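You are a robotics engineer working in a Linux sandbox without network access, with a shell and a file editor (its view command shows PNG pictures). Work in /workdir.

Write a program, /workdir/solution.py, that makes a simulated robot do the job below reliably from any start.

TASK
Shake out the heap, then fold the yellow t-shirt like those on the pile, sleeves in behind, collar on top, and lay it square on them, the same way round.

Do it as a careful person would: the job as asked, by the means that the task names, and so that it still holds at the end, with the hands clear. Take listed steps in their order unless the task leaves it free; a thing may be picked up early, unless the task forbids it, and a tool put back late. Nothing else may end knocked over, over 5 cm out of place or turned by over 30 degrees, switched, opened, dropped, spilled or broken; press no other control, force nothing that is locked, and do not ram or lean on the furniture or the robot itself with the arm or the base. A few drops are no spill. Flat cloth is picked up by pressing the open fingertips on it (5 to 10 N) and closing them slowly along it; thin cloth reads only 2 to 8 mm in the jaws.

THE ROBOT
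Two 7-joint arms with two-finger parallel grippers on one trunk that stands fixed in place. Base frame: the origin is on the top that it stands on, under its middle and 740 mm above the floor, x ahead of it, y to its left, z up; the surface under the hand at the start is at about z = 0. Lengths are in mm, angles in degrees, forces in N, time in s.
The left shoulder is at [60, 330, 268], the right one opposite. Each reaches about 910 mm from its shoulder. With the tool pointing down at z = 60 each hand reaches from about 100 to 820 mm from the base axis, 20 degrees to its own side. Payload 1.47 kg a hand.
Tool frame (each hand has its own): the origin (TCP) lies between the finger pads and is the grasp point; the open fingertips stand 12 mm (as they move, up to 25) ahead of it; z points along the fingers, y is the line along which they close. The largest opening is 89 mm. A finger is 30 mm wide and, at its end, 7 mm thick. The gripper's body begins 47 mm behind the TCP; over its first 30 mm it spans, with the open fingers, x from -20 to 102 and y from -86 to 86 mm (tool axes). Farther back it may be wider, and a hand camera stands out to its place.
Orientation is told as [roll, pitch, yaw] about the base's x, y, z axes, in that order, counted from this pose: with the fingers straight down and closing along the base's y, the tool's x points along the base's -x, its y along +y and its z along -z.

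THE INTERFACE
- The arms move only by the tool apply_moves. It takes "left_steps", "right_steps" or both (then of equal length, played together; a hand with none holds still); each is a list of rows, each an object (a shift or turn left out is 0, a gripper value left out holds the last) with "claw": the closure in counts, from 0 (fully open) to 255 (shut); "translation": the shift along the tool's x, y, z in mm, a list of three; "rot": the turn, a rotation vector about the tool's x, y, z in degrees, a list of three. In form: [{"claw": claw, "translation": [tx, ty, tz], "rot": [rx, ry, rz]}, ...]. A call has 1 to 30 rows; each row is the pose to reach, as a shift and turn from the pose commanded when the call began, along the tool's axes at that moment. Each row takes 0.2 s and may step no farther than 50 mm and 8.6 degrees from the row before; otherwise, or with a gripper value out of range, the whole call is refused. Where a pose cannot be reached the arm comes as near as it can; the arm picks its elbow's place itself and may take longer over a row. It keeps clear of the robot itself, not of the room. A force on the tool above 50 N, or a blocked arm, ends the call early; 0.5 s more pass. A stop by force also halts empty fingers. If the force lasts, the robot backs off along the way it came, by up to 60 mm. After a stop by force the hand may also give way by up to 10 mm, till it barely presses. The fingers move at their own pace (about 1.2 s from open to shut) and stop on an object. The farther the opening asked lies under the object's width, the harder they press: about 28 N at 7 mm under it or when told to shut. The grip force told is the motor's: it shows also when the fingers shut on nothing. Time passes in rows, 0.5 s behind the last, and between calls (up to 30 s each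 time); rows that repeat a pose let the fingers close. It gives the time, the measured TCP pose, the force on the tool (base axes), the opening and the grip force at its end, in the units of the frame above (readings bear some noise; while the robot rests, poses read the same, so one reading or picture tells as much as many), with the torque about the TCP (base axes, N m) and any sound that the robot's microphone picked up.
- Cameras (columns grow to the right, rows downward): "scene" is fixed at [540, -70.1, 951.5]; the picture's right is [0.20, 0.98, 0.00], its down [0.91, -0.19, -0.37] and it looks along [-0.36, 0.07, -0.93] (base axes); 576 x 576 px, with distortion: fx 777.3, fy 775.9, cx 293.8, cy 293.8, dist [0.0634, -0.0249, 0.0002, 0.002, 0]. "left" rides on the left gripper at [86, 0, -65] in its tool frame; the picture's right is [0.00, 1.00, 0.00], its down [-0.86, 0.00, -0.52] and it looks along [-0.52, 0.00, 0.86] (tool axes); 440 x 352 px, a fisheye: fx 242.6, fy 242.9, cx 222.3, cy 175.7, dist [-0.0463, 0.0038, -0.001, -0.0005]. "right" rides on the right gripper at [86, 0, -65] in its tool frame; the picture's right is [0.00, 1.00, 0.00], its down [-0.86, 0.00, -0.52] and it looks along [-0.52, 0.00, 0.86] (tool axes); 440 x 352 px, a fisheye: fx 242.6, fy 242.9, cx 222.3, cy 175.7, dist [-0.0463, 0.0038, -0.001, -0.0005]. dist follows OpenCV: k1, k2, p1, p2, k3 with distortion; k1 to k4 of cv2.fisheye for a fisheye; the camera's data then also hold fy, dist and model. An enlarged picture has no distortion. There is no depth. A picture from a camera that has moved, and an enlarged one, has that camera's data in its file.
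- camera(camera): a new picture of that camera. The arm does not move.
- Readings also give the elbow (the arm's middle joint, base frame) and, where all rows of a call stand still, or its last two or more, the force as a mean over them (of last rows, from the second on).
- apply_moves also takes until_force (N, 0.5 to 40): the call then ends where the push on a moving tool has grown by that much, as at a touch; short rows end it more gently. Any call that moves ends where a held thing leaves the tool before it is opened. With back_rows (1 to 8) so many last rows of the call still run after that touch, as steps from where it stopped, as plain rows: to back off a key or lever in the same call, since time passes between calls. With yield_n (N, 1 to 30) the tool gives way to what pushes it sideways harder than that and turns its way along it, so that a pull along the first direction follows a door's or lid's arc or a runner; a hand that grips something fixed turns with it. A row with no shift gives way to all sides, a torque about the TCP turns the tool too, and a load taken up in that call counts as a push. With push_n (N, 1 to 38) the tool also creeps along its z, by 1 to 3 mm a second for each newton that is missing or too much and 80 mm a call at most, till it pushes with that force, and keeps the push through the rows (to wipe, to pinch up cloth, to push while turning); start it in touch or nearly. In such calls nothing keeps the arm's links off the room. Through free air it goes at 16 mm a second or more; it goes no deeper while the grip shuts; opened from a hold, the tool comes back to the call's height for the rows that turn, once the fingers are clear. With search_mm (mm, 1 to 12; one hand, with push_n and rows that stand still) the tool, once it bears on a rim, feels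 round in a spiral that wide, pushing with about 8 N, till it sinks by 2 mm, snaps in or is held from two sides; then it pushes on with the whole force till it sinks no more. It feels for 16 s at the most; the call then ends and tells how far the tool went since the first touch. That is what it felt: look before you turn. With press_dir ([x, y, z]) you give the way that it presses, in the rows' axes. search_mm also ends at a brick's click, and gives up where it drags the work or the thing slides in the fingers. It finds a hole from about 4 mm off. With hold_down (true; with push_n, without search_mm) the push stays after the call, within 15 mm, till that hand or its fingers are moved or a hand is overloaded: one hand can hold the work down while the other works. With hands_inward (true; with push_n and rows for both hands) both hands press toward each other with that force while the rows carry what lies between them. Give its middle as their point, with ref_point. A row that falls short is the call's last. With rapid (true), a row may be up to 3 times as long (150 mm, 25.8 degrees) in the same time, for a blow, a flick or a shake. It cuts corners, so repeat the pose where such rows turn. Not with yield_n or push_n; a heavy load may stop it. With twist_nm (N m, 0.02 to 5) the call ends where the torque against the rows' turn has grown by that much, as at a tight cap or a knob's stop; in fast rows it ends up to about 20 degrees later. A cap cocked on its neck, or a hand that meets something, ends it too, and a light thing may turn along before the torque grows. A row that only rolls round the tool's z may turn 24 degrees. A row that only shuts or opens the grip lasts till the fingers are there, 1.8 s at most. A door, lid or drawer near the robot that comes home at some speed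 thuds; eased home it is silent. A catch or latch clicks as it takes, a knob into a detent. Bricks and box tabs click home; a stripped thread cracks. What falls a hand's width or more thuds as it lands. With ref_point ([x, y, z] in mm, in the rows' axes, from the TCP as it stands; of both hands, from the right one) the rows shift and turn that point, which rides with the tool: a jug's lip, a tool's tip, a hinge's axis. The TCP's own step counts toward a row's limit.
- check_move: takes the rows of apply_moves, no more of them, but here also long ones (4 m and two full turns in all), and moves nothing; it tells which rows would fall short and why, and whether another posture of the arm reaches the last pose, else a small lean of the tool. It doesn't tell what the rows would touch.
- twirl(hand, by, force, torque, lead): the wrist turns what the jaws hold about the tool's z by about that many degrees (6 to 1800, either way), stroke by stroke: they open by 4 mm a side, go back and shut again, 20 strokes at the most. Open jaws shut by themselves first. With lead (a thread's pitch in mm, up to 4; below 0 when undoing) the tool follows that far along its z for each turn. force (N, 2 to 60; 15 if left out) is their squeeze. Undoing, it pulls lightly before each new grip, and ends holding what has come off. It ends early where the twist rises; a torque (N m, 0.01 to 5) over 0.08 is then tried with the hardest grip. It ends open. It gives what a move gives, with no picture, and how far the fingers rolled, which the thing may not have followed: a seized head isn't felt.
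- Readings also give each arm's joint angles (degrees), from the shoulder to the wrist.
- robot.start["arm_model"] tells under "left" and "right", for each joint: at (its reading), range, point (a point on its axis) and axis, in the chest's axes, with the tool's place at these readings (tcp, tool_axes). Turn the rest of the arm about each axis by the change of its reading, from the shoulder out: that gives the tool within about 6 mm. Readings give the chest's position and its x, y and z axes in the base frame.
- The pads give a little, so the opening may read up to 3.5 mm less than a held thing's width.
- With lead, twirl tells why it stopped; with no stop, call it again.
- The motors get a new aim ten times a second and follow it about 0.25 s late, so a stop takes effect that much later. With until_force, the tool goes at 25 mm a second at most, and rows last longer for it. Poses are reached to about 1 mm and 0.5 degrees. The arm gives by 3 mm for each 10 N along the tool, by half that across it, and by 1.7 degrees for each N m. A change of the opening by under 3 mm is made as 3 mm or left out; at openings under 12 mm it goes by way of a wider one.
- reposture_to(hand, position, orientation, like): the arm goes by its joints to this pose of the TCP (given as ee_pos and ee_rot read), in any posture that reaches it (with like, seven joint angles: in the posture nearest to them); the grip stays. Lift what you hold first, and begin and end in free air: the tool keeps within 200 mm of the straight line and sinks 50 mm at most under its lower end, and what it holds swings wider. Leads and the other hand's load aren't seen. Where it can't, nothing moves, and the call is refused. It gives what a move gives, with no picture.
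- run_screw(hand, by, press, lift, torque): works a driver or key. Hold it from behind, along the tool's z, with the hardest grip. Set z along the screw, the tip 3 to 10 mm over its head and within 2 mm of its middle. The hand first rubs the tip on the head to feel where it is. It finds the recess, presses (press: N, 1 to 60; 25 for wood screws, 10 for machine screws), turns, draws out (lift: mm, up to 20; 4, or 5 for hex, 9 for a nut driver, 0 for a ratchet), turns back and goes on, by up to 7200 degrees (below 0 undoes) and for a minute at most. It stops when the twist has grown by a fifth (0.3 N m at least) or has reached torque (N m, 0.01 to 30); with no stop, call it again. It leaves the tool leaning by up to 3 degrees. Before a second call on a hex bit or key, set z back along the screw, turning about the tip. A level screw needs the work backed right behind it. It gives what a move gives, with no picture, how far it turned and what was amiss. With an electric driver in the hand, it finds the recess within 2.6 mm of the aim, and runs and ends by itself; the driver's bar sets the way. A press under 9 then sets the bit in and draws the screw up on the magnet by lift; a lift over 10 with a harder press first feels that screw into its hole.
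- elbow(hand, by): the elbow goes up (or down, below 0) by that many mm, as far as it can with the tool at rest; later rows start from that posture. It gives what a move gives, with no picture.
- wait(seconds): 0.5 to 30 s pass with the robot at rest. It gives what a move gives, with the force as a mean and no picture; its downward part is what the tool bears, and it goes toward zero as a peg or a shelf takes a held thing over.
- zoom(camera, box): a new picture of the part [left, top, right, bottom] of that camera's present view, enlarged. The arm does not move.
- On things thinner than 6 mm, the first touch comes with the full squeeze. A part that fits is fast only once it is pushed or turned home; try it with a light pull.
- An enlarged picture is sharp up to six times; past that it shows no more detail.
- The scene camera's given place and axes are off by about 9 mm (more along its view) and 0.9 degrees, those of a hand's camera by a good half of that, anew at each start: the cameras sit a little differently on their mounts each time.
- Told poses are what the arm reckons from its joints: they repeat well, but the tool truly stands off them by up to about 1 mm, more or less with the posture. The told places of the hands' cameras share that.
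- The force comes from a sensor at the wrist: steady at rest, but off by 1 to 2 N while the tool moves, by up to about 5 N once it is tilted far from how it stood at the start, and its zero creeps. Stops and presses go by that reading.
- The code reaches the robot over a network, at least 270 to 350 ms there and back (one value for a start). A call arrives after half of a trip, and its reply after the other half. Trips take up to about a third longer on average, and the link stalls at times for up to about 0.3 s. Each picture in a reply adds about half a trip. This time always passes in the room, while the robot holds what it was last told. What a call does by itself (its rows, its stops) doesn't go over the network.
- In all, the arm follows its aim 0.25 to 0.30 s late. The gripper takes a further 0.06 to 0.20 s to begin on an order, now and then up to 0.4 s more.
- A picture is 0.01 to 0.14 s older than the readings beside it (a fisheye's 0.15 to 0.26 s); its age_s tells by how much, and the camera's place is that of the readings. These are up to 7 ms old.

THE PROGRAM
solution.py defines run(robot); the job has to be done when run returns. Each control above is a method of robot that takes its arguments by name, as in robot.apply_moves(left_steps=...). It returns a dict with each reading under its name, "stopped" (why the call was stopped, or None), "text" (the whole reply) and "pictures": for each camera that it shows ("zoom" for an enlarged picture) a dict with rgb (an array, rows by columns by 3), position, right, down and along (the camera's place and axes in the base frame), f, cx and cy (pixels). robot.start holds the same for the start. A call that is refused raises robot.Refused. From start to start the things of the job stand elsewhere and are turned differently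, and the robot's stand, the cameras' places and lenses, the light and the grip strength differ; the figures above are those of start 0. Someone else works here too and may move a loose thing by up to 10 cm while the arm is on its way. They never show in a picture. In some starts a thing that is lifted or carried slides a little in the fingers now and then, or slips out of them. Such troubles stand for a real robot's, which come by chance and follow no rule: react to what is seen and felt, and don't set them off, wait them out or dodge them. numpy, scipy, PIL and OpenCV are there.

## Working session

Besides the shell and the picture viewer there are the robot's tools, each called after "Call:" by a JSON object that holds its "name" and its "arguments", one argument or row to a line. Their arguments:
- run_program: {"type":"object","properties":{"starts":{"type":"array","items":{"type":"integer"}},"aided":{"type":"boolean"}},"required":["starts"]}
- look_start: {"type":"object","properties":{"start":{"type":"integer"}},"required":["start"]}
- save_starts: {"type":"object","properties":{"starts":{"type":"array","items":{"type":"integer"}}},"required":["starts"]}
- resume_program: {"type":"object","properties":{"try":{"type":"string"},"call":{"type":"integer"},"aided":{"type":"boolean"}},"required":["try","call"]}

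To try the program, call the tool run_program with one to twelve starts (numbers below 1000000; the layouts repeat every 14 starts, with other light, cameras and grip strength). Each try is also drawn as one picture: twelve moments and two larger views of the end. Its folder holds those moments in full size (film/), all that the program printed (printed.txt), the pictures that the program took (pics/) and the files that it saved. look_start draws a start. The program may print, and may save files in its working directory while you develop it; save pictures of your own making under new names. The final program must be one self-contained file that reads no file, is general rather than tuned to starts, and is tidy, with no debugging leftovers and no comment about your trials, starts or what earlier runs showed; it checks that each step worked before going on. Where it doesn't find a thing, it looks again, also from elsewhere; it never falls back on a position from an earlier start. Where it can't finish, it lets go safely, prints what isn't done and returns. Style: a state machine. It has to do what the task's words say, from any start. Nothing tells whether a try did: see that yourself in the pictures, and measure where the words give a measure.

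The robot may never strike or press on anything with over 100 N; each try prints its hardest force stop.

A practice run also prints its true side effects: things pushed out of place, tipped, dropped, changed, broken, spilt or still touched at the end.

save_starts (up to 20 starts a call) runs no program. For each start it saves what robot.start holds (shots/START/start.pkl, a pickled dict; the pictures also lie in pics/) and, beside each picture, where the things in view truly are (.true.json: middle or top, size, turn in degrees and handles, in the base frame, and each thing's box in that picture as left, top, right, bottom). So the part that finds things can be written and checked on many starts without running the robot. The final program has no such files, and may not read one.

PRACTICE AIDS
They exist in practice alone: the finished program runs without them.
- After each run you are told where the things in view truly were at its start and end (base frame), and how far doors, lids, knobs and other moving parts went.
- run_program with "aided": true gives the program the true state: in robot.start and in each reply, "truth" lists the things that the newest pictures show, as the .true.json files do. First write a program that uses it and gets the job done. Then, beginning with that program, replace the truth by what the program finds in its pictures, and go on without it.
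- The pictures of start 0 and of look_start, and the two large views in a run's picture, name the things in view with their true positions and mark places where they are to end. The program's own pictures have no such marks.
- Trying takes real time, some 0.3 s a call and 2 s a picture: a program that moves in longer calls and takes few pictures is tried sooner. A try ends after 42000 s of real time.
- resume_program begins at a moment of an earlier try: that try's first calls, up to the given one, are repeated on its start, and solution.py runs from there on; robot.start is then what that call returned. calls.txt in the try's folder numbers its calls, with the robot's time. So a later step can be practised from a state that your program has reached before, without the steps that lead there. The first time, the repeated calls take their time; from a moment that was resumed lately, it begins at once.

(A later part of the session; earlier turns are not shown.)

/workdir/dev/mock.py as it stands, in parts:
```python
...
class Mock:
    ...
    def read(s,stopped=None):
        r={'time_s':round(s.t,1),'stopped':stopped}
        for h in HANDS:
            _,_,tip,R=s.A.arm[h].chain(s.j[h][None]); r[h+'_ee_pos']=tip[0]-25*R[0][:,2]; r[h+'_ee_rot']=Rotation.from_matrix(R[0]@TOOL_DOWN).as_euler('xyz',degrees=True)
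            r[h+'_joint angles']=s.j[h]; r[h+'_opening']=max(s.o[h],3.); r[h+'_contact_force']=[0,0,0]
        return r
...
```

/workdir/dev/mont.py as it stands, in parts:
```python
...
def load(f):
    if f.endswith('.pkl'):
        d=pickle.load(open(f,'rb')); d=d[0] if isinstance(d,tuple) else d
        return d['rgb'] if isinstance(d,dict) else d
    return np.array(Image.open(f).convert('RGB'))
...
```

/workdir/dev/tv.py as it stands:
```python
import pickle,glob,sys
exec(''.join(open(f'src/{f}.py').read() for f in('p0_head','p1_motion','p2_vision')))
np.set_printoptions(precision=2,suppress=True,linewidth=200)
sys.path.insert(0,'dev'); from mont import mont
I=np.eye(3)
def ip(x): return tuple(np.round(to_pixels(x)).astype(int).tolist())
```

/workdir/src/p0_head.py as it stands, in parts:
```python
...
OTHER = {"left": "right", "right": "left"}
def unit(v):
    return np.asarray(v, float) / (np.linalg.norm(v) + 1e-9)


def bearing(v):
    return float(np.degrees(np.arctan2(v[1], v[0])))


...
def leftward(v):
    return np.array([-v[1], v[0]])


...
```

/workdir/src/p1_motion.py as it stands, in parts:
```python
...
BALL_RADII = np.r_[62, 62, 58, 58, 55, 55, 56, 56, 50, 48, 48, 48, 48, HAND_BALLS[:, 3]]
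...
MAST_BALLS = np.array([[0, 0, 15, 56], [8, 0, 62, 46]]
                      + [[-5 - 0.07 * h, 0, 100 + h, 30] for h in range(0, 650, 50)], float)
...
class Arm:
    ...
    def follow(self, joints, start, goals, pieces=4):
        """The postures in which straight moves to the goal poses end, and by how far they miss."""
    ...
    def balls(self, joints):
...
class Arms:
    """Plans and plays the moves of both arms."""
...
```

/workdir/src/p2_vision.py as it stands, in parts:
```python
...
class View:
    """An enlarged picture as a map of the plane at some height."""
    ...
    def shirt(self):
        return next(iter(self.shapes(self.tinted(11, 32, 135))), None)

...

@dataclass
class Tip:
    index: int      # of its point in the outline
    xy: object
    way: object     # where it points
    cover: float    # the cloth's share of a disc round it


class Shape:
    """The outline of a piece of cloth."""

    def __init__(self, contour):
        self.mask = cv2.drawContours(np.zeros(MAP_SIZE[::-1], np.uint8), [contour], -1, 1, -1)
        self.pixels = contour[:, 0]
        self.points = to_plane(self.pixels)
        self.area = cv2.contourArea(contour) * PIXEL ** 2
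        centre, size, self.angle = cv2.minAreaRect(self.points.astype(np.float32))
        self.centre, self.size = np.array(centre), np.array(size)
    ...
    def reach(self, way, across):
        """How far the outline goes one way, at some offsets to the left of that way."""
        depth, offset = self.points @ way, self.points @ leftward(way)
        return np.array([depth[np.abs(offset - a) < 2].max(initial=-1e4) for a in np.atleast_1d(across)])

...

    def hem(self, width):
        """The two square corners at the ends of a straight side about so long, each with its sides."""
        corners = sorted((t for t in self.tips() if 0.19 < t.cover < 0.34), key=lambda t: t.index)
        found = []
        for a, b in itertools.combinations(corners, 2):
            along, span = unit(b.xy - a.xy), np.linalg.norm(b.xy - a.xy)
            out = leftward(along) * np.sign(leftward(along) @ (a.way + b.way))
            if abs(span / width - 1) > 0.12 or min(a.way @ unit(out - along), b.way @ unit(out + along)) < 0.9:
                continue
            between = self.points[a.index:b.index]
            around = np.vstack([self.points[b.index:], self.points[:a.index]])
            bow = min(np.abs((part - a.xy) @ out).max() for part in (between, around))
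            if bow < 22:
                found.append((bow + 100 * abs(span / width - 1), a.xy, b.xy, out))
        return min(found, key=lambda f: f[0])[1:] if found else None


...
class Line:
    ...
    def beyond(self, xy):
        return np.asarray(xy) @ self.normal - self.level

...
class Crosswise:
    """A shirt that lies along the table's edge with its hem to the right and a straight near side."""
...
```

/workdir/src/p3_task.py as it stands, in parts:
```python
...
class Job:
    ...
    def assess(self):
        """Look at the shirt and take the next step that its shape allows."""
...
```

Call:
{"name": "run_program", "arguments": {
  "starts": [101,102,108,104],
  "aided": true
}}

```text
start 101: the program ran to its end; ended at 122 s after 226 calls; force stops 0; side effects: none; picture: runs/013_start101/film.png
truly, at the start (base frame, mm): yellow t-shirt middle [359.0, -59.0, 30.0], its own corners (two of the hem, then the upper outer ends) [[440.0, -55.0, 2.0], [361.0, -28.0, 4.0], [345.0, 27.0, 1.0], [439.0, -127.0, 1.0]], the middle of its top edge [257.0, -65.0, 9.0], 18% lying open; folded red t-shirt middle [281.0, -333.0, 31.0], turned 89.0 degrees; folded grey t-shirt middle [284.0, -336.0, 10.0], turned 87.0 degrees; black thumb nut middle [372.0, -477.0, 7.0], turned 0.0 degrees; black thumb nut middle [432.0, -477.0, 7.0], turned 0.0 degrees
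truly, at the end (base frame, mm): yellow t-shirt middle [359.0, -59.0, 30.0], its own corners (two of the hem, then the upper outer ends) [[440.0, -55.0, 2.0], [361.0, -28.0, 4.0], [345.0, 27.0, 1.0], [439.0, -127.0, 1.0]], the middle of its top edge [257.0, -65.0, 9.0], 18% lying open; folded red t-shirt middle [281.0, -333.0, 31.0], turned 89.0 degrees; folded grey t-shirt middle [284.0, -336.0, 10.0], turned 87.0 degrees; black thumb nut middle [432.0, -477.0, 7.0], turned 0.0 degrees; black thumb nut middle [372.0, -477.0, 7.0], turned 0.0 degrees

start 102: the program ran to its end; ended at 124 s after 226 calls; force stops 0; side effects: none; picture: runs/013_start102/film.png
truly, at the start (base frame, mm): yellow t-shirt middle [360.0, -55.0, 30.0], its own corners (two of the hem, then the upper outer ends) [[441.0, -52.0, 2.0], [363.0, -24.0, 4.0], [348.0, 31.0, 1.0], [439.0, -125.0, 1.0]], the middle of its top edge [258.0, -59.0, 9.0], 18% lying open; folded red t-shirt middle [285.0, -330.0, 31.0], turned 96.0 degrees; folded grey t-shirt middle [284.0, -338.0, 10.0], turned 94.0 degrees; black thumb nut middle [372.0, -477.0, 7.0], turned 0.0 degrees; black thumb nut middle [432.0, -477.0, 7.0], turned 0.0 degrees
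truly, at the end (base frame, mm): yellow t-shirt middle [360.0, -55.0, 30.0], its own corners (two of the hem, then the upper outer ends) [[441.0, -52.0, 2.0], [363.0, -24.0, 4.0], [348.0, 31.0, 1.0], [439.0, -125.0, 1.0]], the middle of its top edge [258.0, -59.0, 9.0], 18% lying open; folded red t-shirt middle [285.0, -330.0, 31.0], turned 96.0 degrees; folded grey t-shirt middle [284.0, -338.0, 10.0], turned 94.0 degrees; black thumb nut middle [432.0, -477.0, 7.0], turned 0.0 degrees; black thumb nut middle [372.0, -477.0, 7.0], turned 0.0 degrees

start 108: the program ran to its end; ended at 129 s after 226 calls; force stops 0; side effects: none; picture: runs/013_start108/film.png
truly, at the start (base frame, mm): yellow t-shirt middle [344.0, -24.0, 30.0], its own corners (two of the hem, then the upper outer ends) [[425.0, -24.0, 2.0], [348.0, 7.0, 4.0], [335.0, 62.0, 1.0], [420.0, -97.0, 1.0]], the middle of its top edge [242.0, -25.0, 9.0], 18% lying open; folded red t-shirt middle [296.0, -334.0, 31.0], turned 89.0 degrees; folded grey t-shirt middle [298.0, -336.0, 10.0], turned 86.0 degrees; black thumb nut middle [372.0, -477.0, 7.0], turned 0.0 degrees; black thumb nut middle [432.0, -477.0, 7.0], turned 0.0 degrees
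truly, at the end (base frame, mm): yellow t-shirt middle [344.0, -24.0, 30.0], its own corners (two of the hem, then the upper outer ends) [[425.0, -24.0, 2.0], [348.0, 7.0, 4.0], [335.0, 62.0, 1.0], [420.0, -97.0, 1.0]], the middle of its top edge [242.0, -25.0, 9.0], 18% lying open; folded red t-shirt middle [296.0, -334.0, 31.0], turned 89.0 degrees; folded grey t-shirt middle [298.0, -336.0, 10.0], turned 86.0 degrees; black thumb nut middle [432.0, -477.0, 7.0], turned 0.0 degrees; black thumb nut middle [372.0, -477.0, 7.0], turned 0.0 degrees; burnt element middle [402.0, -630.0, 19.0], turned 90.0 degrees

start 104: the program ran to its end; ended at 113 s after 226 calls; force stops 0; side effects: none; picture: runs/013_start104/film.png
truly, at the start (base frame, mm): yellow t-shirt middle [313.0, -166.0, 30.0], its own corners (two of the hem, then the upper outer ends) [[394.0, -167.0, 2.0], [317.0, -135.0, 4.0], [304.0, -80.0, 1.0], [389.0, -239.0, 1.0]], the middle of its top edge [211.0, -166.0, 9.0], 18% lying open; black thumb nut middle [372.0, -577.0, 7.0], turned 0.0 degrees; black thumb nut middle [432.0, -577.0, 7.0], turned 0.0 degrees; folded red t-shirt middle [264.0, -434.0, 31.0], turned 86.0 degrees; folded grey t-shirt middle [266.0, -433.0, 10.0], turned 83.0 degrees; jaw cover middle [358.0, -730.0, 21.0], turned 90.0 degrees; burnt element middle [402.0, -730.0, 19.0], turned 90.0 degrees; new element middle [446.0, -730.0, 19.0], turned 90.0 degrees; strip rest middle [402.0, -730.0, 8.0], turned 90.0 degrees; spare sealer middle [267.0, -730.0, 56.0], turned 90.0 degrees; scrap tray middle [157.0, -710.0, 13.0], turned 90.0 degrees; spare sealer arm middle [267.0, -931.0, 245.0], turned to 115.0 degrees (shut 0.0, open 115.0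)
truly, at the end (base frame, mm): yellow t-shirt middle [313.0, -166.0, 30.0], its own corners (two of the hem, then the upper outer ends) [[394.0, -167.0, 2.0], [317.0, -135.0, 4.0], [304.0, -80.0, 1.0], [389.0, -239.0, 1.0]], the middle of its top edge [211.0, -166.0, 9.0], 18% lying open; folded red t-shirt middle [264.0, -434.0, 31.0], turned 86.0 degrees; folded grey t-shirt middle [266.0, -433.0, 10.0], turned 83.0 degrees; black thumb nut middle [432.0, -577.0, 7.0], turned 0.0 degrees; black thumb nut middle [372.0, -577.0, 7.0], turned 0.0 degrees
truly, parts that move: spare sealer arm turns from 0 (shut) to 115 (open) degrees: 115 at the start, 115 to 115 on the way, 115 at the end
```

```bash
cd /workdir; cat > dev/fitself.py <<'E'
exec(open('dev/tv.py').read())
import re,collections
class R: start=pickle.load(open('shots/3/start.pkl','rb'))
A=Arms(R)
names='st0 st1 sh+ sh- ua1 ua2 el+ el- f1 f2 f3 w+ w- h0 h1 h2 h3 h4 cam camarm fi+ fi- tip'.split()
D=[]
for f in glob.glob('runs/013_*/probe.pkl'):
    for r in pickle.load(open(f,'rb')):
        h=r['hand']; m=re.search(r'\(row (\d+): ([^;]*); short by ([\d.]+) mm and ([\d.]+)',r['text'])
        j=r['joints'][h]; last=r['pose']; J=[]
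        for p in r['poses']:
            j=A.arm[h].follow(j,last,p[None],3)[0][0]; last=p; J.append(j)
        J=np.array(J); d=dict(r,J=J,row=None,why=None)
        if m:
            k=int(m[1])-1; step=np.linalg.norm(r['poses'][-1][:3]-r['poses'][-2][:3]); d.update(row=k,why=m[2],short=float(m[3]),at=k-float(m[3])/step)
        D.append(d)
pickle.dump(D,open('/tmp/D.pkl','wb'))
print(collections.Counter((d['kind'],d['why'],d['row'] is not None and d['row']>3) for d in D))
st=collections.defaultdict(list)
for d in D:
    if d['row'] is None or d['row']<=3 or d['short']>20: continue
    h=d['hand']; j=np.array([np.interp(d['at'],np.arange(29),c) for c in d['J'].T]); b=A.arm[h].balls(j[None])[0]; ob=A.arm[OTHER[h]].balls(d['joints'][OTHER[h]][None])[0]
    G={}
    g=np.linalg.norm(b[4:,None]-MAST_BALLS[:,:3],axis=2)-BALL_RADII[4:,None]-MAST_BALLS[:,3]; m=np.unravel_index(g.argmin(),g.shape); G['mast']=(g.min(),names[4+m[0]],'lo' if m[1]<2 else 'hi')
    g=np.linalg.norm(b[10:,None]-b[:6],axis=2)-BALL_RADII[10:,None]-BALL_RADII[:6]; m=np.unravel_index(g.argmin(),g.shape); G['own']=(g.min(),names[10+m[0]],names[m[1]][:2])
    g=np.linalg.norm(b[:,None]-ob,axis=2)-BALL_RADII[:,None]-BALL_RADII; m=np.unravel_index(g.argmin(),g.shape); G['oth']=(g.min(),names[m[0]],names[m[1]][:2] if m[1]<6 else names[m[1]])
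    k=min(G,key=lambda k:G[k][0]); st[(d['why'][-14:],k,G[k][1].rstrip('+-'),G[k][2].rstrip('+-'))].append(int(G[k][0]))
for k in sorted(st): print(k,sorted(st[k]))
E
python3 dev/fitself.py
```

```text
Counter({('hand', 'the arm would meet the other arm', True): 247, ('hand', None, False): 149, ('own', "the arm would meet the robot's body", True): 107, ('mast', None, False): 67, ('mast', "the arm would meet the robot's body", True): 55, ('other', 'the arm is stretched', False): 51, ('other', 'the arm would meet the other arm', True): 27, ('other', "the arm would meet the robot's body", True): 24, ('own', 'joint 4 at its end (1 is at the shoulder)', True): 18, ('other', None, False): 17, ('mast', "the arm would meet the robot's body", False): 11, ('own', 'joint 2, 4 at its end (1 is at the shoulder)', True): 9, ('mast', 'the arm would meet the other arm', False): 7, ('other', 'joint 7 at its end (1 is at the shoulder)', False): 6, ('hand', 'the arm is stretched', True): 6, ('hand', "the arm would meet the robot's body", True): 5, ('own', "the arm would meet the robot's body", False): 4, ('hand', 'the arm is stretched', False): 4, ('other', "the arm would meet the robot's body", False): 3, ('hand', "the arm would meet the robot's body", False): 3, ('own', 'joint 2, 4 at its end (1 is at the shoulder)', False): 3, ('own', 'joint 4 at its end (1 is at the shoulder)', False): 2, ('own', 'joint 4, 7 at its end (1 is at the shoulder)', True): 1, ('mast', 'joint 2, 7 at its end (1 is at the shoulder)', True): 1, ('mast', 'joint 7 at its end (1 is at the shoulder)', False): 1, ('hand', 'joint 2, 7 at its end (1 is at the shoulder)', False): 1, ('hand', 'joint 7 at its end (1 is at the shoulder)', True): 1, ('mast', 'the arm would meet the other arm', True): 1, ('mast', 'joint 1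, 7 at its end (1 is at the shoulder)', True): 1})
(' the other arm', 'oth', 'cam', 'cam') [-19]
(' the other arm', 'oth', 'cam', 'camarm') [-27]
(' the other arm', 'oth', 'cam', 'fi') [-27, -19, -19, -16, -1, 8]
(' the other arm', 'oth', 'cam', 'h1') [-9, -4, -1, 0, 0, 1]
(' the other arm', 'oth', 'cam', 'h2') [-42, -39, -34, -33, -30, -19, -14, -11]
(' the other arm', 'oth', 'cam', 'h3') [-26, -20]
(' the other arm', 'oth', 'cam', 'h4') [-45, -41, -34, -33, -28, -25, -20, -19]
(' the other arm', 'oth', 'cam', 'sh') [4, 17, 21, 42]
(' the other arm', 'oth', 'cam', 'st') [13, 16, 28, 32]
(' the other arm', 'oth', 'cam', 'tip') [-42, -16, -12]
(' the other arm', 'oth', 'cam', 'w') [-2, 4]
(' the other arm', 'oth', 'camarm', 'cam') [-18]
(' the other arm', 'oth', 'camarm', 'fi') [-28, 1]
(' the other arm', 'oth', 'camarm', 'h3') [-25]
(' the other arm', 'oth', 'camarm', 'h4') [-41]
(' the other arm', 'oth', 'fi', 'cam') [-29, -28, -24]
(' the other arm', 'oth', 'fi', 'camarm') [-8, -3]
(' the other arm', 'oth', 'fi', 'h2') [-23, -5, 2, 2]
(' the other arm', 'oth', 'fi', 'h3') [-41, -35, -34, -26, -23, -17, -15, -13, -13, -2, 13]
(' the other arm', 'oth', 'fi', 'h4') [-45, -28, -28, -21, -20, -19, -18, -17, -14, -10, -7, -6, -2, 11]
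(' the other arm', 'oth', 'fi', 'sh') [14, 21, 31]
(' the other arm', 'oth', 'fi', 'st') [23, 23]
(' the other arm', 'oth', 'fi', 'tip') [-11]
(' the other arm', 'oth', 'h0', 'cam') [5]
(' the other arm', 'oth', 'h0', 'el') [-22, 0]
(' the other arm', 'oth', 'h0', 'f3') [-42, -34]
(' the other arm', 'oth', 'h0', 'h0') [-16, -16, -16, -16, -15, -15, -15, -15, -13, -13, -13, -12, -12, -12, -10, -9, -9, -8, -7, -7, -6, -5]
(' the other arm', 'oth', 'h0', 'h1') [-7, -7, -6, -6, -5, -4, -3, -1, 0, 1, 4]
(' the other arm', 'oth', 'h0', 'h2') [-4, -4, 2, 4, 6]
(' the other arm', 'oth', 'h0', 'h3') [-8, 6]
(' the other arm', 'oth', 'h0', 'h4') [-11]
(' the other arm', 'oth', 'h0', 'sh') [-5, 3, 4, 5]
(' the other arm', 'oth', 'h0', 'ua') [10]
(' the other arm', 'oth', 'h0', 'w') [-24, -24, -23, -23, -22, -22, -20, -20, -20, -18, -17, -16, -15, -14, -13, -12, -9, -9, -8, -8, -8, -5, -5, -4, -3, -1, 2]
(' the other arm', 'oth', 'h1', 'cam') [-5, -4, -3, -3, 0, 1]
(' the other arm', 'oth', 'h1', 'h0') [-10, -9, -9, -8, -5, -5, -3, 7]
(' the other arm', 'oth', 'h1', 'h3') [-15, -13, -9, -9, -2, -1, 7]
(' the other arm', 'oth', 'h1', 'h4') [-7, -7, -7, -6, 3, 5]
(' the other arm', 'oth', 'h1', 'sh') [13, 16, 24, 28]
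(' the other arm', 'oth', 'h1', 'w') [-19, -17, -17, -16, -16, -16, -13, -9, -9, -8, -6, -6, -4]
(' the other arm', 'oth', 'h2', 'cam') [-50, -39, -25, -24, -18, -18, -17, -14]
(' the other arm', 'oth', 'h2', 'fi') [-16, -9]
(' the other arm', 'oth', 'h2', 'h3') [-8]
(' the other arm', 'oth', 'h2', 'h4') [-7]
(' the other arm', 'oth', 'h3', 'cam') [-48, -31, -30, -26, -18, -13]
(' the other arm', 'oth', 'h3', 'fi') [-44, -38, -26, -20, -20, -2]
(' the other arm', 'oth', 'h3', 'h1') [4]
(' the other arm', 'oth', 'h3', 'h2') [-13, -8]
(' the other arm', 'oth', 'h3', 'h3') [-31, -29, -19]
(' the other arm', 'oth', 'h3', 'h4') [-38, -38, -32, -25, -24]
(' the other arm', 'oth', 'h3', 'sh') [2]
(' the other arm', 'oth', 'h3', 'tip') [-4, 9]
(' the other arm', 'oth', 'h3', 'ua') [34]
(' the other arm', 'oth', 'h4', 'cam') [-44, -32, -22]
(' the other arm', 'oth', 'h4', 'camarm') [-35]
(' the other arm', 'oth', 'h4', 'fi') [-30, -23, -22, -22, -12, -1]
(' the other arm', 'oth', 'h4', 'h2') [-14]
(' the other arm', 'oth', 'h4', 'h3') [-29, -19, -19]
(' the other arm', 'oth', 'h4', 'sh') [5]
(' the other arm', 'oth', 'h4', 'tip') [1]
(' the other arm', 'oth', 'tip', 'cam') [-14, -6]
(' the other arm', 'oth', 'tip', 'h3') [-18]
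(' the other arm', 'oth', 'tip', 'h4') [7]
(' the other arm', 'oth', 'tip', 'sh') [23]
(' the other arm', 'oth', 'w', 'h1') [-17]
(' the other arm', 'oth', 'w', 'w') [-12, 2]
(' the shoulder)', 'mast', 'cam', 'hi') [-6]
(' the shoulder)', 'mast', 'cam', 'lo') [-3]
(' the shoulder)', 'oth', 'fi', 'h4') [13]
(' the shoulder)', 'own', 'f3', 'sh') [-39, -30, -21, -19, -18, -18, -16, -11, -8, -4, -1]
(' the shoulder)', 'own', 'w', 'sh') [-36, -30, -29, -24, -22, -21, -21, -18, -16, -13, -12, -12, -11, -9, -8, -4, 4]
("e robot's body", 'mast', 'cam', 'hi') [-17, -13, -3, 49, 78, 150]
("e robot's body", 'mast', 'cam', 'lo') [-19, -18, -18, -17, -14, 66, 69, 99]
("e robot's body", 'mast', 'f1', 'hi') [15]
("e robot's body", 'mast', 'f2', 'hi') [-21]
("e robot's body", 'mast', 'fi', 'lo') [-9, -6, -5, -4, -3, -2, -2, -1, -1, -1, 0, 2, 3, 4, 4, 6, 8, 8, 11]
("e robot's body", 'mast', 'h0', 'hi') [-53, -50, -39, -35, -33, -32, -31, -25, -15, -7, -5, -3]
("e robot's body", 'mast', 'h1', 'hi') [-37]
("e robot's body", 'mast', 'h3', 'hi') [-23]
("e robot's body", 'mast', 'h3', 'lo') [4]
("e robot's body", 'mast', 'h4', 'lo') [-6, -4]
("e robot's body", 'mast', 'tip', 'lo') [16]
("e robot's body", 'mast', 'w', 'hi') [-47, -14, -10, -8]
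("e robot's body", 'oth', 'cam', 'st') [5, 10, 13, 19, 21]
("e robot's body", 'oth', 'fi', 'h4') [58]
("e robot's body", 'oth', 'fi', 'sh') [160]
("e robot's body", 'oth', 'fi', 'st') [17, 21, 22, 22, 23, 24, 26, 28, 33, 35]
("e robot's body", 'oth', 'h0', 'h0') [8]
("e robot's body", 'oth', 'h0', 'w') [17]
("e robot's body", 'oth', 'h3', 'fi') [107]
("e robot's body", 'oth', 'h3', 'st') [14, 28]
("e robot's body", 'oth', 'h4', 'cam') [42]
("e robot's body", 'oth', 'h4', 'st') [17, 19]
("e robot's body", 'oth', 'tip', 'st') [37]
("e robot's body", 'own', 'cam', 'sh') [76]
("e robot's body", 'own', 'cam', 'st') [73]
("e robot's body", 'own', 'f3', 'sh') [-32, -27, -19, -17, -9, -4, -3, -2, -1, 0, 0, 2, 3, 3, 5, 7, 10, 12, 16, 16, 18, 18, 29]
("e robot's body", 'own', 'f3', 'ua') [90]
("e robot's body", 'own', 'fi', 'sh') [-4, 0, 6, 6, 7, 7, 7, 10, 13, 15, 17, 18, 19, 20, 23, 90]
("e robot's body", 'own', 'fi', 'st') [11, 18, 20, 20, 22, 23, 24, 24, 26, 27, 28, 29, 29, 29, 31]
("e robot's body", 'own', 'h2', 'sh') [10]
("e robot's body", 'own', 'h3', 'sh') [8, 26]
("e robot's body", 'own', 'h4', 'sh') [4, 9, 16, 19, 27]
("e robot's body", 'own', 'tip', 'sh') [5, 5, 8, 11, 30]
("e robot's body", 'own', 'tip', 'st') [5, 13]
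("e robot's body", 'own', 'w', 'sh') [-41, -26, -21, -17, -14, -14, -13, -11, -10, -10, -10, -8, -7, -5, -4, -4, -4, -3, -2, -1, 0, 0, 3, 5, 6, 7, 8, 9, 10, 11, 11, 13, 15, 18, 21, 22]
('m is stretched', 'oth', 'cam', 'h3') [28]
('m is stretched', 'oth', 'cam', 'h4') [-26]
('m is stretched', 'oth', 'fi', 'cam') [-21]
('m is stretched', 'oth', 'h2', 'cam') [-24]
('m is stretched', 'oth', 'h3', 'cam') [47]
('m is stretched', 'oth', 'w', 'h0') [1]
```

```bash
cd /workdir; python3 - <<'E'
import pickle,glob
for s in (101,102,108):
    for f in sorted(glob.glob(f'runs/011_start{s}/v*.pkl')):
        T=pickle.load(open(f,'rb'))['truth']; print(s,f[-14:],[(T[k].get('middle'),T[k].get('turn',T[k].get('turn_deg'))) for k in T if 'folded' in k])
print({k:v for k,v in T.items() if 'shirt' in k})
E
grep -n -A12 '== spread' runs/011_start102/printed.txt | cut -c1-150 | sed -n 28,44p
```

```text
101 v01_survey.pkl [(None, None), (None, None)]
101 v02_assess.pkl [(None, None), (None, None)]
101 v03_spread.pkl []
101 v04_assess.pkl [(None, None), (None, None)]
101 ang_by_hem.pkl [(None, None), (None, None)]
101 v06_assess.pkl [(None, None), (None, None)]
101 v07_spread.pkl []
101 v08_assess.pkl [(None, None), (None, None)]
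101 v09_assess.pkl [(None, None), (None, None)]
101 v10_spread.pkl []
101 v11_assess.pkl [(None, None), (None, None)]
102 v01_survey.pkl [(None, None), (None, None)]
102 v02_assess.pkl [(None, None), (None, None)]
102 v03_spread.pkl []
102 v04_assess.pkl [(None, None), (None, None)]
102 v05_assess.pkl [(None, None), (None, None)]
102 v06_spread.pkl []
102 v07_assess.pkl [(None, None), (None, None)]
102 v08_spread.pkl []
102 v09_assess.pkl [(None, None), (None, None)]
102 v10_spread.pkl []
102 v11_assess.pkl [(None, None), (None, None)]
108 v01_survey.pkl [(None, None), (None, None)]
108 v02_assess.pkl [(None, None), (None, None)]
108 v03_spread.pkl []
108 v04_assess.pkl [(None, None), (None, None)]
108 ang_by_hem.pkl [(None, None), (None, None)]
108 v06_assess.pkl [(None, None), (None, None)]
108 v07_assess.pkl [(None, None), (None, None)]
108 v08_assess.pkl [(None, None), (None, None)]
108 v09_spread.pkl []
108 v10_assess.pkl [(None, None), (None, None)]
108 v11_spread.pkl []
108 v12_assess.pkl [(None, None), (None, None)]
{'yellow t-shirt': {'name': 'yellow t-shirt', 'centre': [228.0, 3.0, 7.0], 'corners': [[413.0, 213.0, 3.0], [96.0, 200.0, 6.0], [154.0, -201.0, 9.0], [462.0, -137.0, 12.0]], 'top_z': 53.0, 'own_corners': [[462.0, -137.0, 12.0], [413.0, 213.0, 3.0], [191.0, 227.0, 16.0], [208.0, -184.0, 3.0]], 'lies_open': 0.68, 'neck': [223.0, -47.0, 6.0]}, 'folded red t-shirt': {'name': 'folded red t-shirt', 'centre': [296.0, -334.0, 31.0], 'size': [215.0, 244.0, 21.0], 'yaw': 89.0, 'tilt': 0, 'foot_top_z': [21.0, 41.0]}, 'folded grey t-shirt': {'name': 'folded grey t-shirt', 'centre': [298.0, -336.0, 10.0], 'size': [215.0, 244.0, 21.0], 'yaw': 86.0, 'tilt': 0, 'foot_top_z': [-2.0, 22.0]}}
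--
52:== spread
53-   #42 t=119.4 [1084] apply l [287, 39, 467] F[0, 0, 0] o88.4 r [479, -517, 356] F[0, 0, 0] o88.8 
54-   #43 t=126.3 [1138] apply l [286, -168, 27] F[-1, 1, 6] o3.6 r [479, -517, 356] F[0, 0, 0] o88.8 
55-   #44 t=133.2 [1230] apply l [332, 271, 147] F[0, 0, 0] o3.6 r [480, -517, 357] F[0, -1, 0] o88.8 
56-   #45 t=137.3 [1284] apply l [332, 271, 146] F[0, 0, 0] o3.6 r [293, -102, 426] F[0, 0, 0] o88.8 
57-   #46 pic v06_spread ([[391, 66, 23], [327, 266, 120], [331, -44, 9], [288, 51, 4]], [323.0, -110.0, 2.0], 0.28, 140.0)
58-   #47 t=143.8 [1367] apply l [332, 271, 146] F[0, 0, 0] o3.6 r [352, -119, 198] F[0, 0, 0] o50.0 
59-   #48 t=150.0 [1452] apply l [332, 271, 146] F[0, 0, 0] o3.6 r [370, -123, 29] F[-1, 1, 8] o3.6 
60-   #49 t=154.2 [1509] apply l [442, 182, 506] F[0, 0, 0] o3.6 r [446, -120, 504] F[0, 0, -1] o3.6 
61-   #50 t=159.6 [1573] apply l [440, 281, 506] F[0, -4, 0] o3.6 r [447, -217, 505] F[0, 3, 0] o3.6 stopped in row 14 (right hand): the force on the 
62-   #51 t=162.4 [1610] apply l [440, 274, 505] F[0, -2, 0] o3.6 r [447, -212, 505] F[0, 2, 0] o3.6 
63-   #52 t=168.3 [1688] apply l [178, 270, 56] F[0, -3, 1] o3.6 r [180, -213, 57] F[0, 2, 0] o3.6 
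64-   #53 t=170.8 [1712] apply l [177, 273, 177] F[0, -1, 0] o34.8 r [179, -212, 177] F[0, -1, 0] o34.4 
--
72:== spread
73-   #58 t=182.6 [1722] apply l [287, 40, 467] F[0, 0, 0] o88.8 r [481, -517, 355] F[0, 0, 0] o88.8 
```

```bash
cd /workdir; python3 - <<'E'
import pickle,glob
for s in (101,102):
    for f in sorted(glob.glob(f'runs/011_start{s}/v*assess.pkl')):
        T=pickle.load(open(f,'rb'))['truth']; print(s,f[-14:],[(T[k]['centre'][:2],T[k]['yaw']) for k in T if 'folded' in k])
E
grep -A12 'v08_assess' runs/011_start101/printed.txt | cut -c1-150;  grep -A18 'v06_assess' runs/011_start101/printed.txt | cut -c1-150; grep -A18 'v07_assess' runs/011_start102/printed.txt | cut -c1-150
```

```text
101 v02_assess.pkl [([281.0, -333.0], 89.0), ([284.0, -336.0], 87.0)]
101 v04_assess.pkl [([281.0, -333.0], 89.0), ([284.0, -336.0], 87.0)]
101 v06_assess.pkl [([281.0, -333.0], 89.0), ([284.0, -336.0], 87.0)]
101 v08_assess.pkl [([281.0, -333.0], 89.0), ([284.0, -336.0], 87.0)]
101 v09_assess.pkl [([281.0, -333.0], 89.0), ([284.0, -336.0], 87.0)]
101 v11_assess.pkl [([293.0, -350.0], 93.0), ([288.0, -343.0], 88.0)]
102 v02_assess.pkl [([285.0, -330.0], 96.0), ([284.0, -338.0], 94.0)]
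102 v04_assess.pkl [([285.0, -330.0], 96.0), ([284.0, -338.0], 94.0)]
102 v05_assess.pkl [([285.0, -330.0], 96.0), ([284.0, -338.0], 94.0)]
102 v07_assess.pkl [([286.0, -332.0], 98.0), ([284.0, -338.0], 94.0)]
102 v09_assess.pkl [([286.0, -332.0], 98.0), ([284.0, -338.0], 94.0)]
102 v11_assess.pkl [([273.0, -343.0], 95.0), ([283.0, -369.0], 93.0)]
   #60 pic v08_assess ([[271, -181, 2], [139, -215, 2], [319, 97, 1], [302, 186, 1]], [139.0, 243.0, 40.0], 0.39, 53.0)
   shape 67505 [220.9  24.9] [209.5 485.9] fill 0.66 print 0 [0.29, 0.3, 0.3, 0.31]
   cross w 124 len 476 skew 14.3 rough 3/26/8 near 121 ang 3.4
== spread
   #61 t=207.8 [2284] apply l [287, 40, 466] F[0, 0, 0] o88.8 r [479, -539, 356] F[0, 0, 0] o88.8 
   #62 t=210.8 [2286] apply l [171, -157, 185] F[0, 0, 0] o50.1 r [479, -539, 356] F[0, 0, 0] o88.8 
   !! move an arm fell short worst 19 {'left': array([ 171.7, -160.8,  159.2,    5.6,   -3.3,  140.6]), 'right': array([ 473., -544.,  330.,    0.,   
spread: an arm fell short
== let_go
   #63 t=212.8 [2288] apply l [172, -157, 186] F[0, 0, 0] o50.1 r [480, -539, 358] F[0, 0, 0] o40.0 
   #64 t=214.0 [2289] apply l [172, -157, 186] F[0, 0, 0] o50.1 r [480, -539, 358] F[0, 0, 0] o40.0 
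   #65 t=216.7 [2291] apply l [172, -157, 186] F[0, 0, 0] o50.1 r [477, -340, 356] F[0, 0, 0] o40.0 
   #66 t=222.4 [2295] apply l [223, 30, 116] F[0, 0, 0] o50.1 r [477, -340, 356] F[0, 0, 0] o40.0 
   #47 pic v06_assess ([[303, -99, 8], [208, -83, 44], [259, 160, 14], [388, 126, 3]], [267.0, 222.0, 5.0], 0.39, 74.0)
   shape 69719 [279.8  38.2] [228.6 406.4] fill 0.75 print 0 [0.3, 0.3, 0.33, 0.35]
   cross w 186 len 392 skew 5.7 rough 22/12/23 near 186 ang 2.6
== spread
   #48 t=155.0 [1656] apply l [286, 40, 468] F[0, 0, 0] o88.8 r [479, -339, 355] F[0, 0, 0] o88.4 
   #49 t=162.2 [1721] apply l [316, 222, 29] F[-1, 0, 10] o3.6 r [479, -339, 355] F[0, 0, 0] o88.4 
   #50 t=168.6 [1806] apply l [330, 270, 145] F[0, 0, 0] o3.6 r [479, -339, 355] F[0, 0, 0] o88.4 
   #51 t=170.9 [1838] apply l [330, 270, 145] F[0, 0, 0] o3.6 r [289, -100, 427] F[0, 0, 0] o88.4 
   #52 pic v07_spread ([[417, -62, 2], [345, -53, 2], [272, 70, 13], [334, 130, 2]], [293.0, 269.0, 124.0], 0.3, 141.0)
   #53 t=182.7 [2017] apply l [330, 270, 145] F[0, 0, -1] o3.6 r [322, -107, 30] F[1, 2, 10] o6.4 
   #54 t=186.4 [2072] apply l [442, 182, 505] F[0, 0, 0] o3.6 r [447, -119, 506] F[0, 0, 0] o6.0 
   #55 t=190.4 [2123] apply l [441, 248, 505] F[0, -3, 0] o3.6 r [446, -185, 506] F[0, 3, 0] o6.0 stopped in row 10 (left hand): the force on the tool
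   #56 t=193.2 [2163] apply l [440, 242, 506] F[0, -2, -1] o3.6 r [446, -179, 505] F[0, 1, -1] o6.0 
   #57 t=199.1 [2249] apply l [176, 234, 56] F[0, -1, 0] o3.6 r [176, -182, 56] F[0, 2, 0] o6.0 
   #58 t=201.5 [2278] apply l [171, 236, 175] F[0, 0, 0] o34.8 r [179, -181, 176] F[0, 0, 0] o34.1 
== assess
   #59 t=205.3 [2281] apply l [287, 40, 466] F[0, 0, 0] o88.8 r [477, -338, 356] F[0, 0, 0] o88.8 
   #60 pic v08_assess ([[271, -181, 2], [139, -215, 2], [319, 97, 1], [302, 186, 1]], [139.0, 243.0, 40.0], 0.39, 53.0)
   shape 67505 [220.9  24.9] [209.5 485.9] fill 0.66 print 0 [0.29, 0.3, 0.3, 0.31]
   #57 pic v07_assess ([[359, 171, 16], [159, 273, 16], [247, 12, 1], [315, -198, 5]], [149.0, -176.0, 18.0], 0.54, 36.0)
   shape 96466 [221.3  34. ] [517.6 263.3] fill 0.71 print 1181 [0.3, 0.31, 0.33, 0.34]
   cross w 192 len 508 skew 6.8 rough 7/30/37 near 106 ang 2.0
== spread
   #58 t=182.6 [1722] apply l [287, 40, 467] F[0, 0, 0] o88.8 r [481, -517, 355] F[0, 0, 0] o88.8 
   #59 t=189.9 [1780] apply l [304, -180, 28] F[0, 0, 4] o3.6 r [481, -517, 355] F[0, 0, 0] o88.8 
   #60 t=196.2 [1867] apply l [330, 268, 143] F[0, -1, 0] o3.6 r [481, -517, 355] F[0, 0, 0] o88.8 
   #61 t=200.2 [1919] apply l [330, 268, 144] F[0, -1, 0] o3.6 r [292, -100, 426] F[0, -1, 0] o88.8 
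   #62 pic v08_spread ([[308, -66, 39], [374, 18, 12], [370, -25, 1], [326, 261, 118]], [265.0, 61.0, 26.0], 0.22, 137.0)
   #63 t=205.7 [1992] apply l [330, 268, 144] F[0, -1, 0] o3.6 r [306, -51, 191] F[0, 0, 0] o50.0 
   #64 t=215.9 [2217] apply l [330, 268, 144] F[0, -1, 0] o3.6 r [312, -36, 34] F[-3, -2, 20] o7.2 
   #65 t=220.2 [2298] apply l [441, 182, 504] F[0, 0, 0] o3.6 r [445, -118, 506] F[0, 0, -1] o7.2 
   #66 t=222.6 [2335] apply l [441, 206, 504] F[0, -4, 0] o3.6 r [445, -142, 506] F[0, 3, -1] o7.2 stopped in row 5 (right hand): the force on the too
   #67 t=225.5 [2381] apply l [441, 200, 505] F[0, -2, 0] o3.6 r [446, -137, 505] F[-1, 2, -1] o7.2 
   #68 t=231.4 [2469] apply l [174, 196, 54] F[0, -3, 0] o3.6 r [174, -144, 58] F[0, 2, 0] o7.2 
   #69 t=233.7 [2505] apply l [170, 195, 175] F[0, 0, 0] o34.8 r [174, -143, 177] F[0, 0, 0] o34.0 
== assess
   #70 t=239.2 [2510] apply l [288, 40, 466] F[0, 0, 0] o88.8 r [478, -341, 356] F[-1, 0, 0] o88.4 
   #71 pic v09_assess ([[167, -161, 47], [312, -228, 2], [177, -213, 1], [180, 215, 15]], [109.0, -42.0, 23.0], 0.33, 58.0)
```

```bash
cd /workdir; python3 - <<'E'
p='src/p2_vision.py'; s=open(p).read()
s=s.replace('''    def hem(self, width):''','''    def neck(self, up, across, half):
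        """The axis about which the collar and shoulders mirror each other, near some offset."""
        steps = np.arange(0, half, 3.0)
        for _ in range(2):
            offsets = across + np.arange(-60 - half, 60 + half, 1.5)
            depth = self.reach(up, offsets)
            fits = []
            for centre in across + np.arange(-60, 60, 1.5):
                left, right = (np.interp(centre + side * steps, offsets, depth) for side in (1, -1))
                slope = (left - right) @ steps / (2 * steps @ steps)
                misfit = np.abs(left - right - 2 * slope * steps).mean() - 0.1 * np.std(left + right)
                fits.append((misfit if min(left.min(), right.min()) > -1e3 else np.inf, centre, slope, left[0]))
            misfit, centre, slope, level = min(fits)
            xy = up * level + leftward(up) * centre
            up = unit(up - slope * leftward(up))
            across = xy @ leftward(up)
        return Neck(xy, up, misfit)

    def hem(self, width):''')
s=s.replace('''class Shape:
    """The outline''','''@dataclass
class Neck:
    xy: object
    up: object
    misfit: float


class Shape:
    """The outline''')
open(p,'w').write(s)
E
cat > /tmp/t2.py <<'E'
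exec(open('dev/tv.py').read())
for f in sorted(glob.glob('runs/011_*/v*hang*.pkl')):
    d=pickle.load(open(f,'rb')); s=View(d['pic'],d['frame'],4).shirt(); n=s.neck(np.array([1.,0]),d['mem']['middle'],125); T=d['truth']['yellow t-shirt']
    print(f[9:],n.xy,'ang %.1f mis %.1f'%(bearing(n.up),n.misfit),T['neck'],'mid',round(d['mem']['middle']),(s.reach(n.up,n.xy@leftward(n.up)-np.array([0,30,58,75,100,140,170,192,210,230]))-n.xy@n.up).round())
for f in 'runs/011_start104/v06 runs/011_start104/v07 runs/011_start108/v06 runs/011_start108/v07 runs/011_start110/v06 runs/011_start99/v08 runs/011_start111/v06 runs/011_start103/v12'.split():
    d=pickle.load(open(f+'_assess.pkl','rb')); s=View(d['pic'],d['frame'],4).shirt(); l=Crosswise(s); n=s.neck(l.axis,l.near.level-101,75); T=d['truth']['yellow t-shirt']
    print(f[9:],n.xy,'ang %.1f mis %.1f'%(bearing(n.up),n.misfit),T['neck'],'from fold',round(-l.near.beyond(n.xy)),'w',round(l.width))
E
python3 /tmp/t2.py
```

```text
start101/v05_hang_by_hem.pkl [462.01   2.  ] ang -0.3 mis -0.9 [465.0, 5.0, 2.0] mid 26 [     0.      3.     11.      0.    -10.    -26.    -42.    -56.    -69. -10462.]
start103/v05_hang_by_hem.pkl [468.   -20.15] ang -0.0 mis -1.2 [470.0, -15.0, 2.0] mid -1 [     0.      3.     11.      0.    -12.    -27.    -42.    -55.    -69. -10468.]
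start103/v11_hang_by_hem.pkl [513.04 -14.15] ang 1.8 mis 1.1 [495.0, -77.0, 2.0] mid -1 [ -0.  -4. -18. -23. -26. -34. -53. -69. -82. -97.]
start104/v05_hang_by_hem.pkl [474.   -24.25] ang -0.1 mis -0.9 [477.0, -21.0, 2.0] mid 0 [ -0.   3.  11.  -1. -12. -30. -45. -61. -75. -89.]
start105/v07_hang_by_hem.pkl [411.05 -15.81] ang -2.3 mis -0.9 [412.0, -12.0, 2.0] mid -1 [  0.   3.   8.  -0. -11. -27. -43. -57. -70. -85.]
start107/v05_hang_by_hem.pkl [451.51 -24.64] ang -0.3 mis -0.4 [450.0, -18.0, 2.0] mid -1 [     0.      2.      8.     -1.    -11.    -26.    -40.    -53.    -65. -10452.]
start108/v05_hang_by_hem.pkl [472.56   5.  ] ang 1.9 mis -1.0 [474.0, 12.0, 2.0] mid 18 [ -0.   3.  12.   2.  -9. -26. -43. -56. -73. -82.]
start109/v05_hang_by_hem.pkl [418.52  -6.59] ang 0.7 mis -1.1 [419.0, -4.0, 2.0] mid -1 [    -0.      1.     11.     -1.    -10.    -27.    -41.    -56. -10418. -10418.]
start110/v05_hang_by_hem.pkl [515.47  18.47] ang 4.2 mis 1.2 [501.0, -54.0, 2.0] mid 17 [  0.   1. -11. -17. -25. -25. -46. -62. -75. -90.]
start111/v05_hang_by_hem.pkl [469.52 -12.54] ang 0.9 mis -0.7 [471.0, -10.0, 2.0] mid -1 [    -0.      3.     11.      3.     -8.    -23.    -39.    -53. -10469. -10469.]
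start99/v07_hang_by_hem.pkl [465.06 -30.48] ang -2.2 mis -1.1 [466.0, -26.0, 2.0] mid 0 [    -0.      4.     11.      1.     -8.    -26.    -42.    -53. -10466. -10466.]
start104/v06 [222.25 233.07] ang 92.3 mis -0.5 [222.0, 236.0, 2.0] from fold 87 w 268
start104/v07 [221.73 233.04] ang 92.1 mis -0.2 [222.0, 236.0, 2.0] from fold 87 w 203
start108/v06 [237.33 245.01] ang 90.2 mis -0.5 [237.0, 250.0, 2.0] from fold 96 w 281
start108/v07 [235.6  245.01] ang 90.3 mis -0.6 [235.0, 250.0, 2.0] from fold 98 w 205
start110/v06 [285.3  279.81] ang 75.4 mis 0.3 [170.0, 275.0, 2.0] from fold 145 w 257
start99/v08 [241.52 219.52] ang 89.0 mis -0.5 [240.0, 223.0, 2.0] from fold 97 w 264
start111/v06 [263.85 214.94] ang 87.6 mis -0.4 [262.0, 217.0, 2.0] from fold 117 w 277
start103/v12 [341.68 231.59] ang 73.6 mis 0.3 [169.0, 248.0, 2.0] from fold 204 w 247
```

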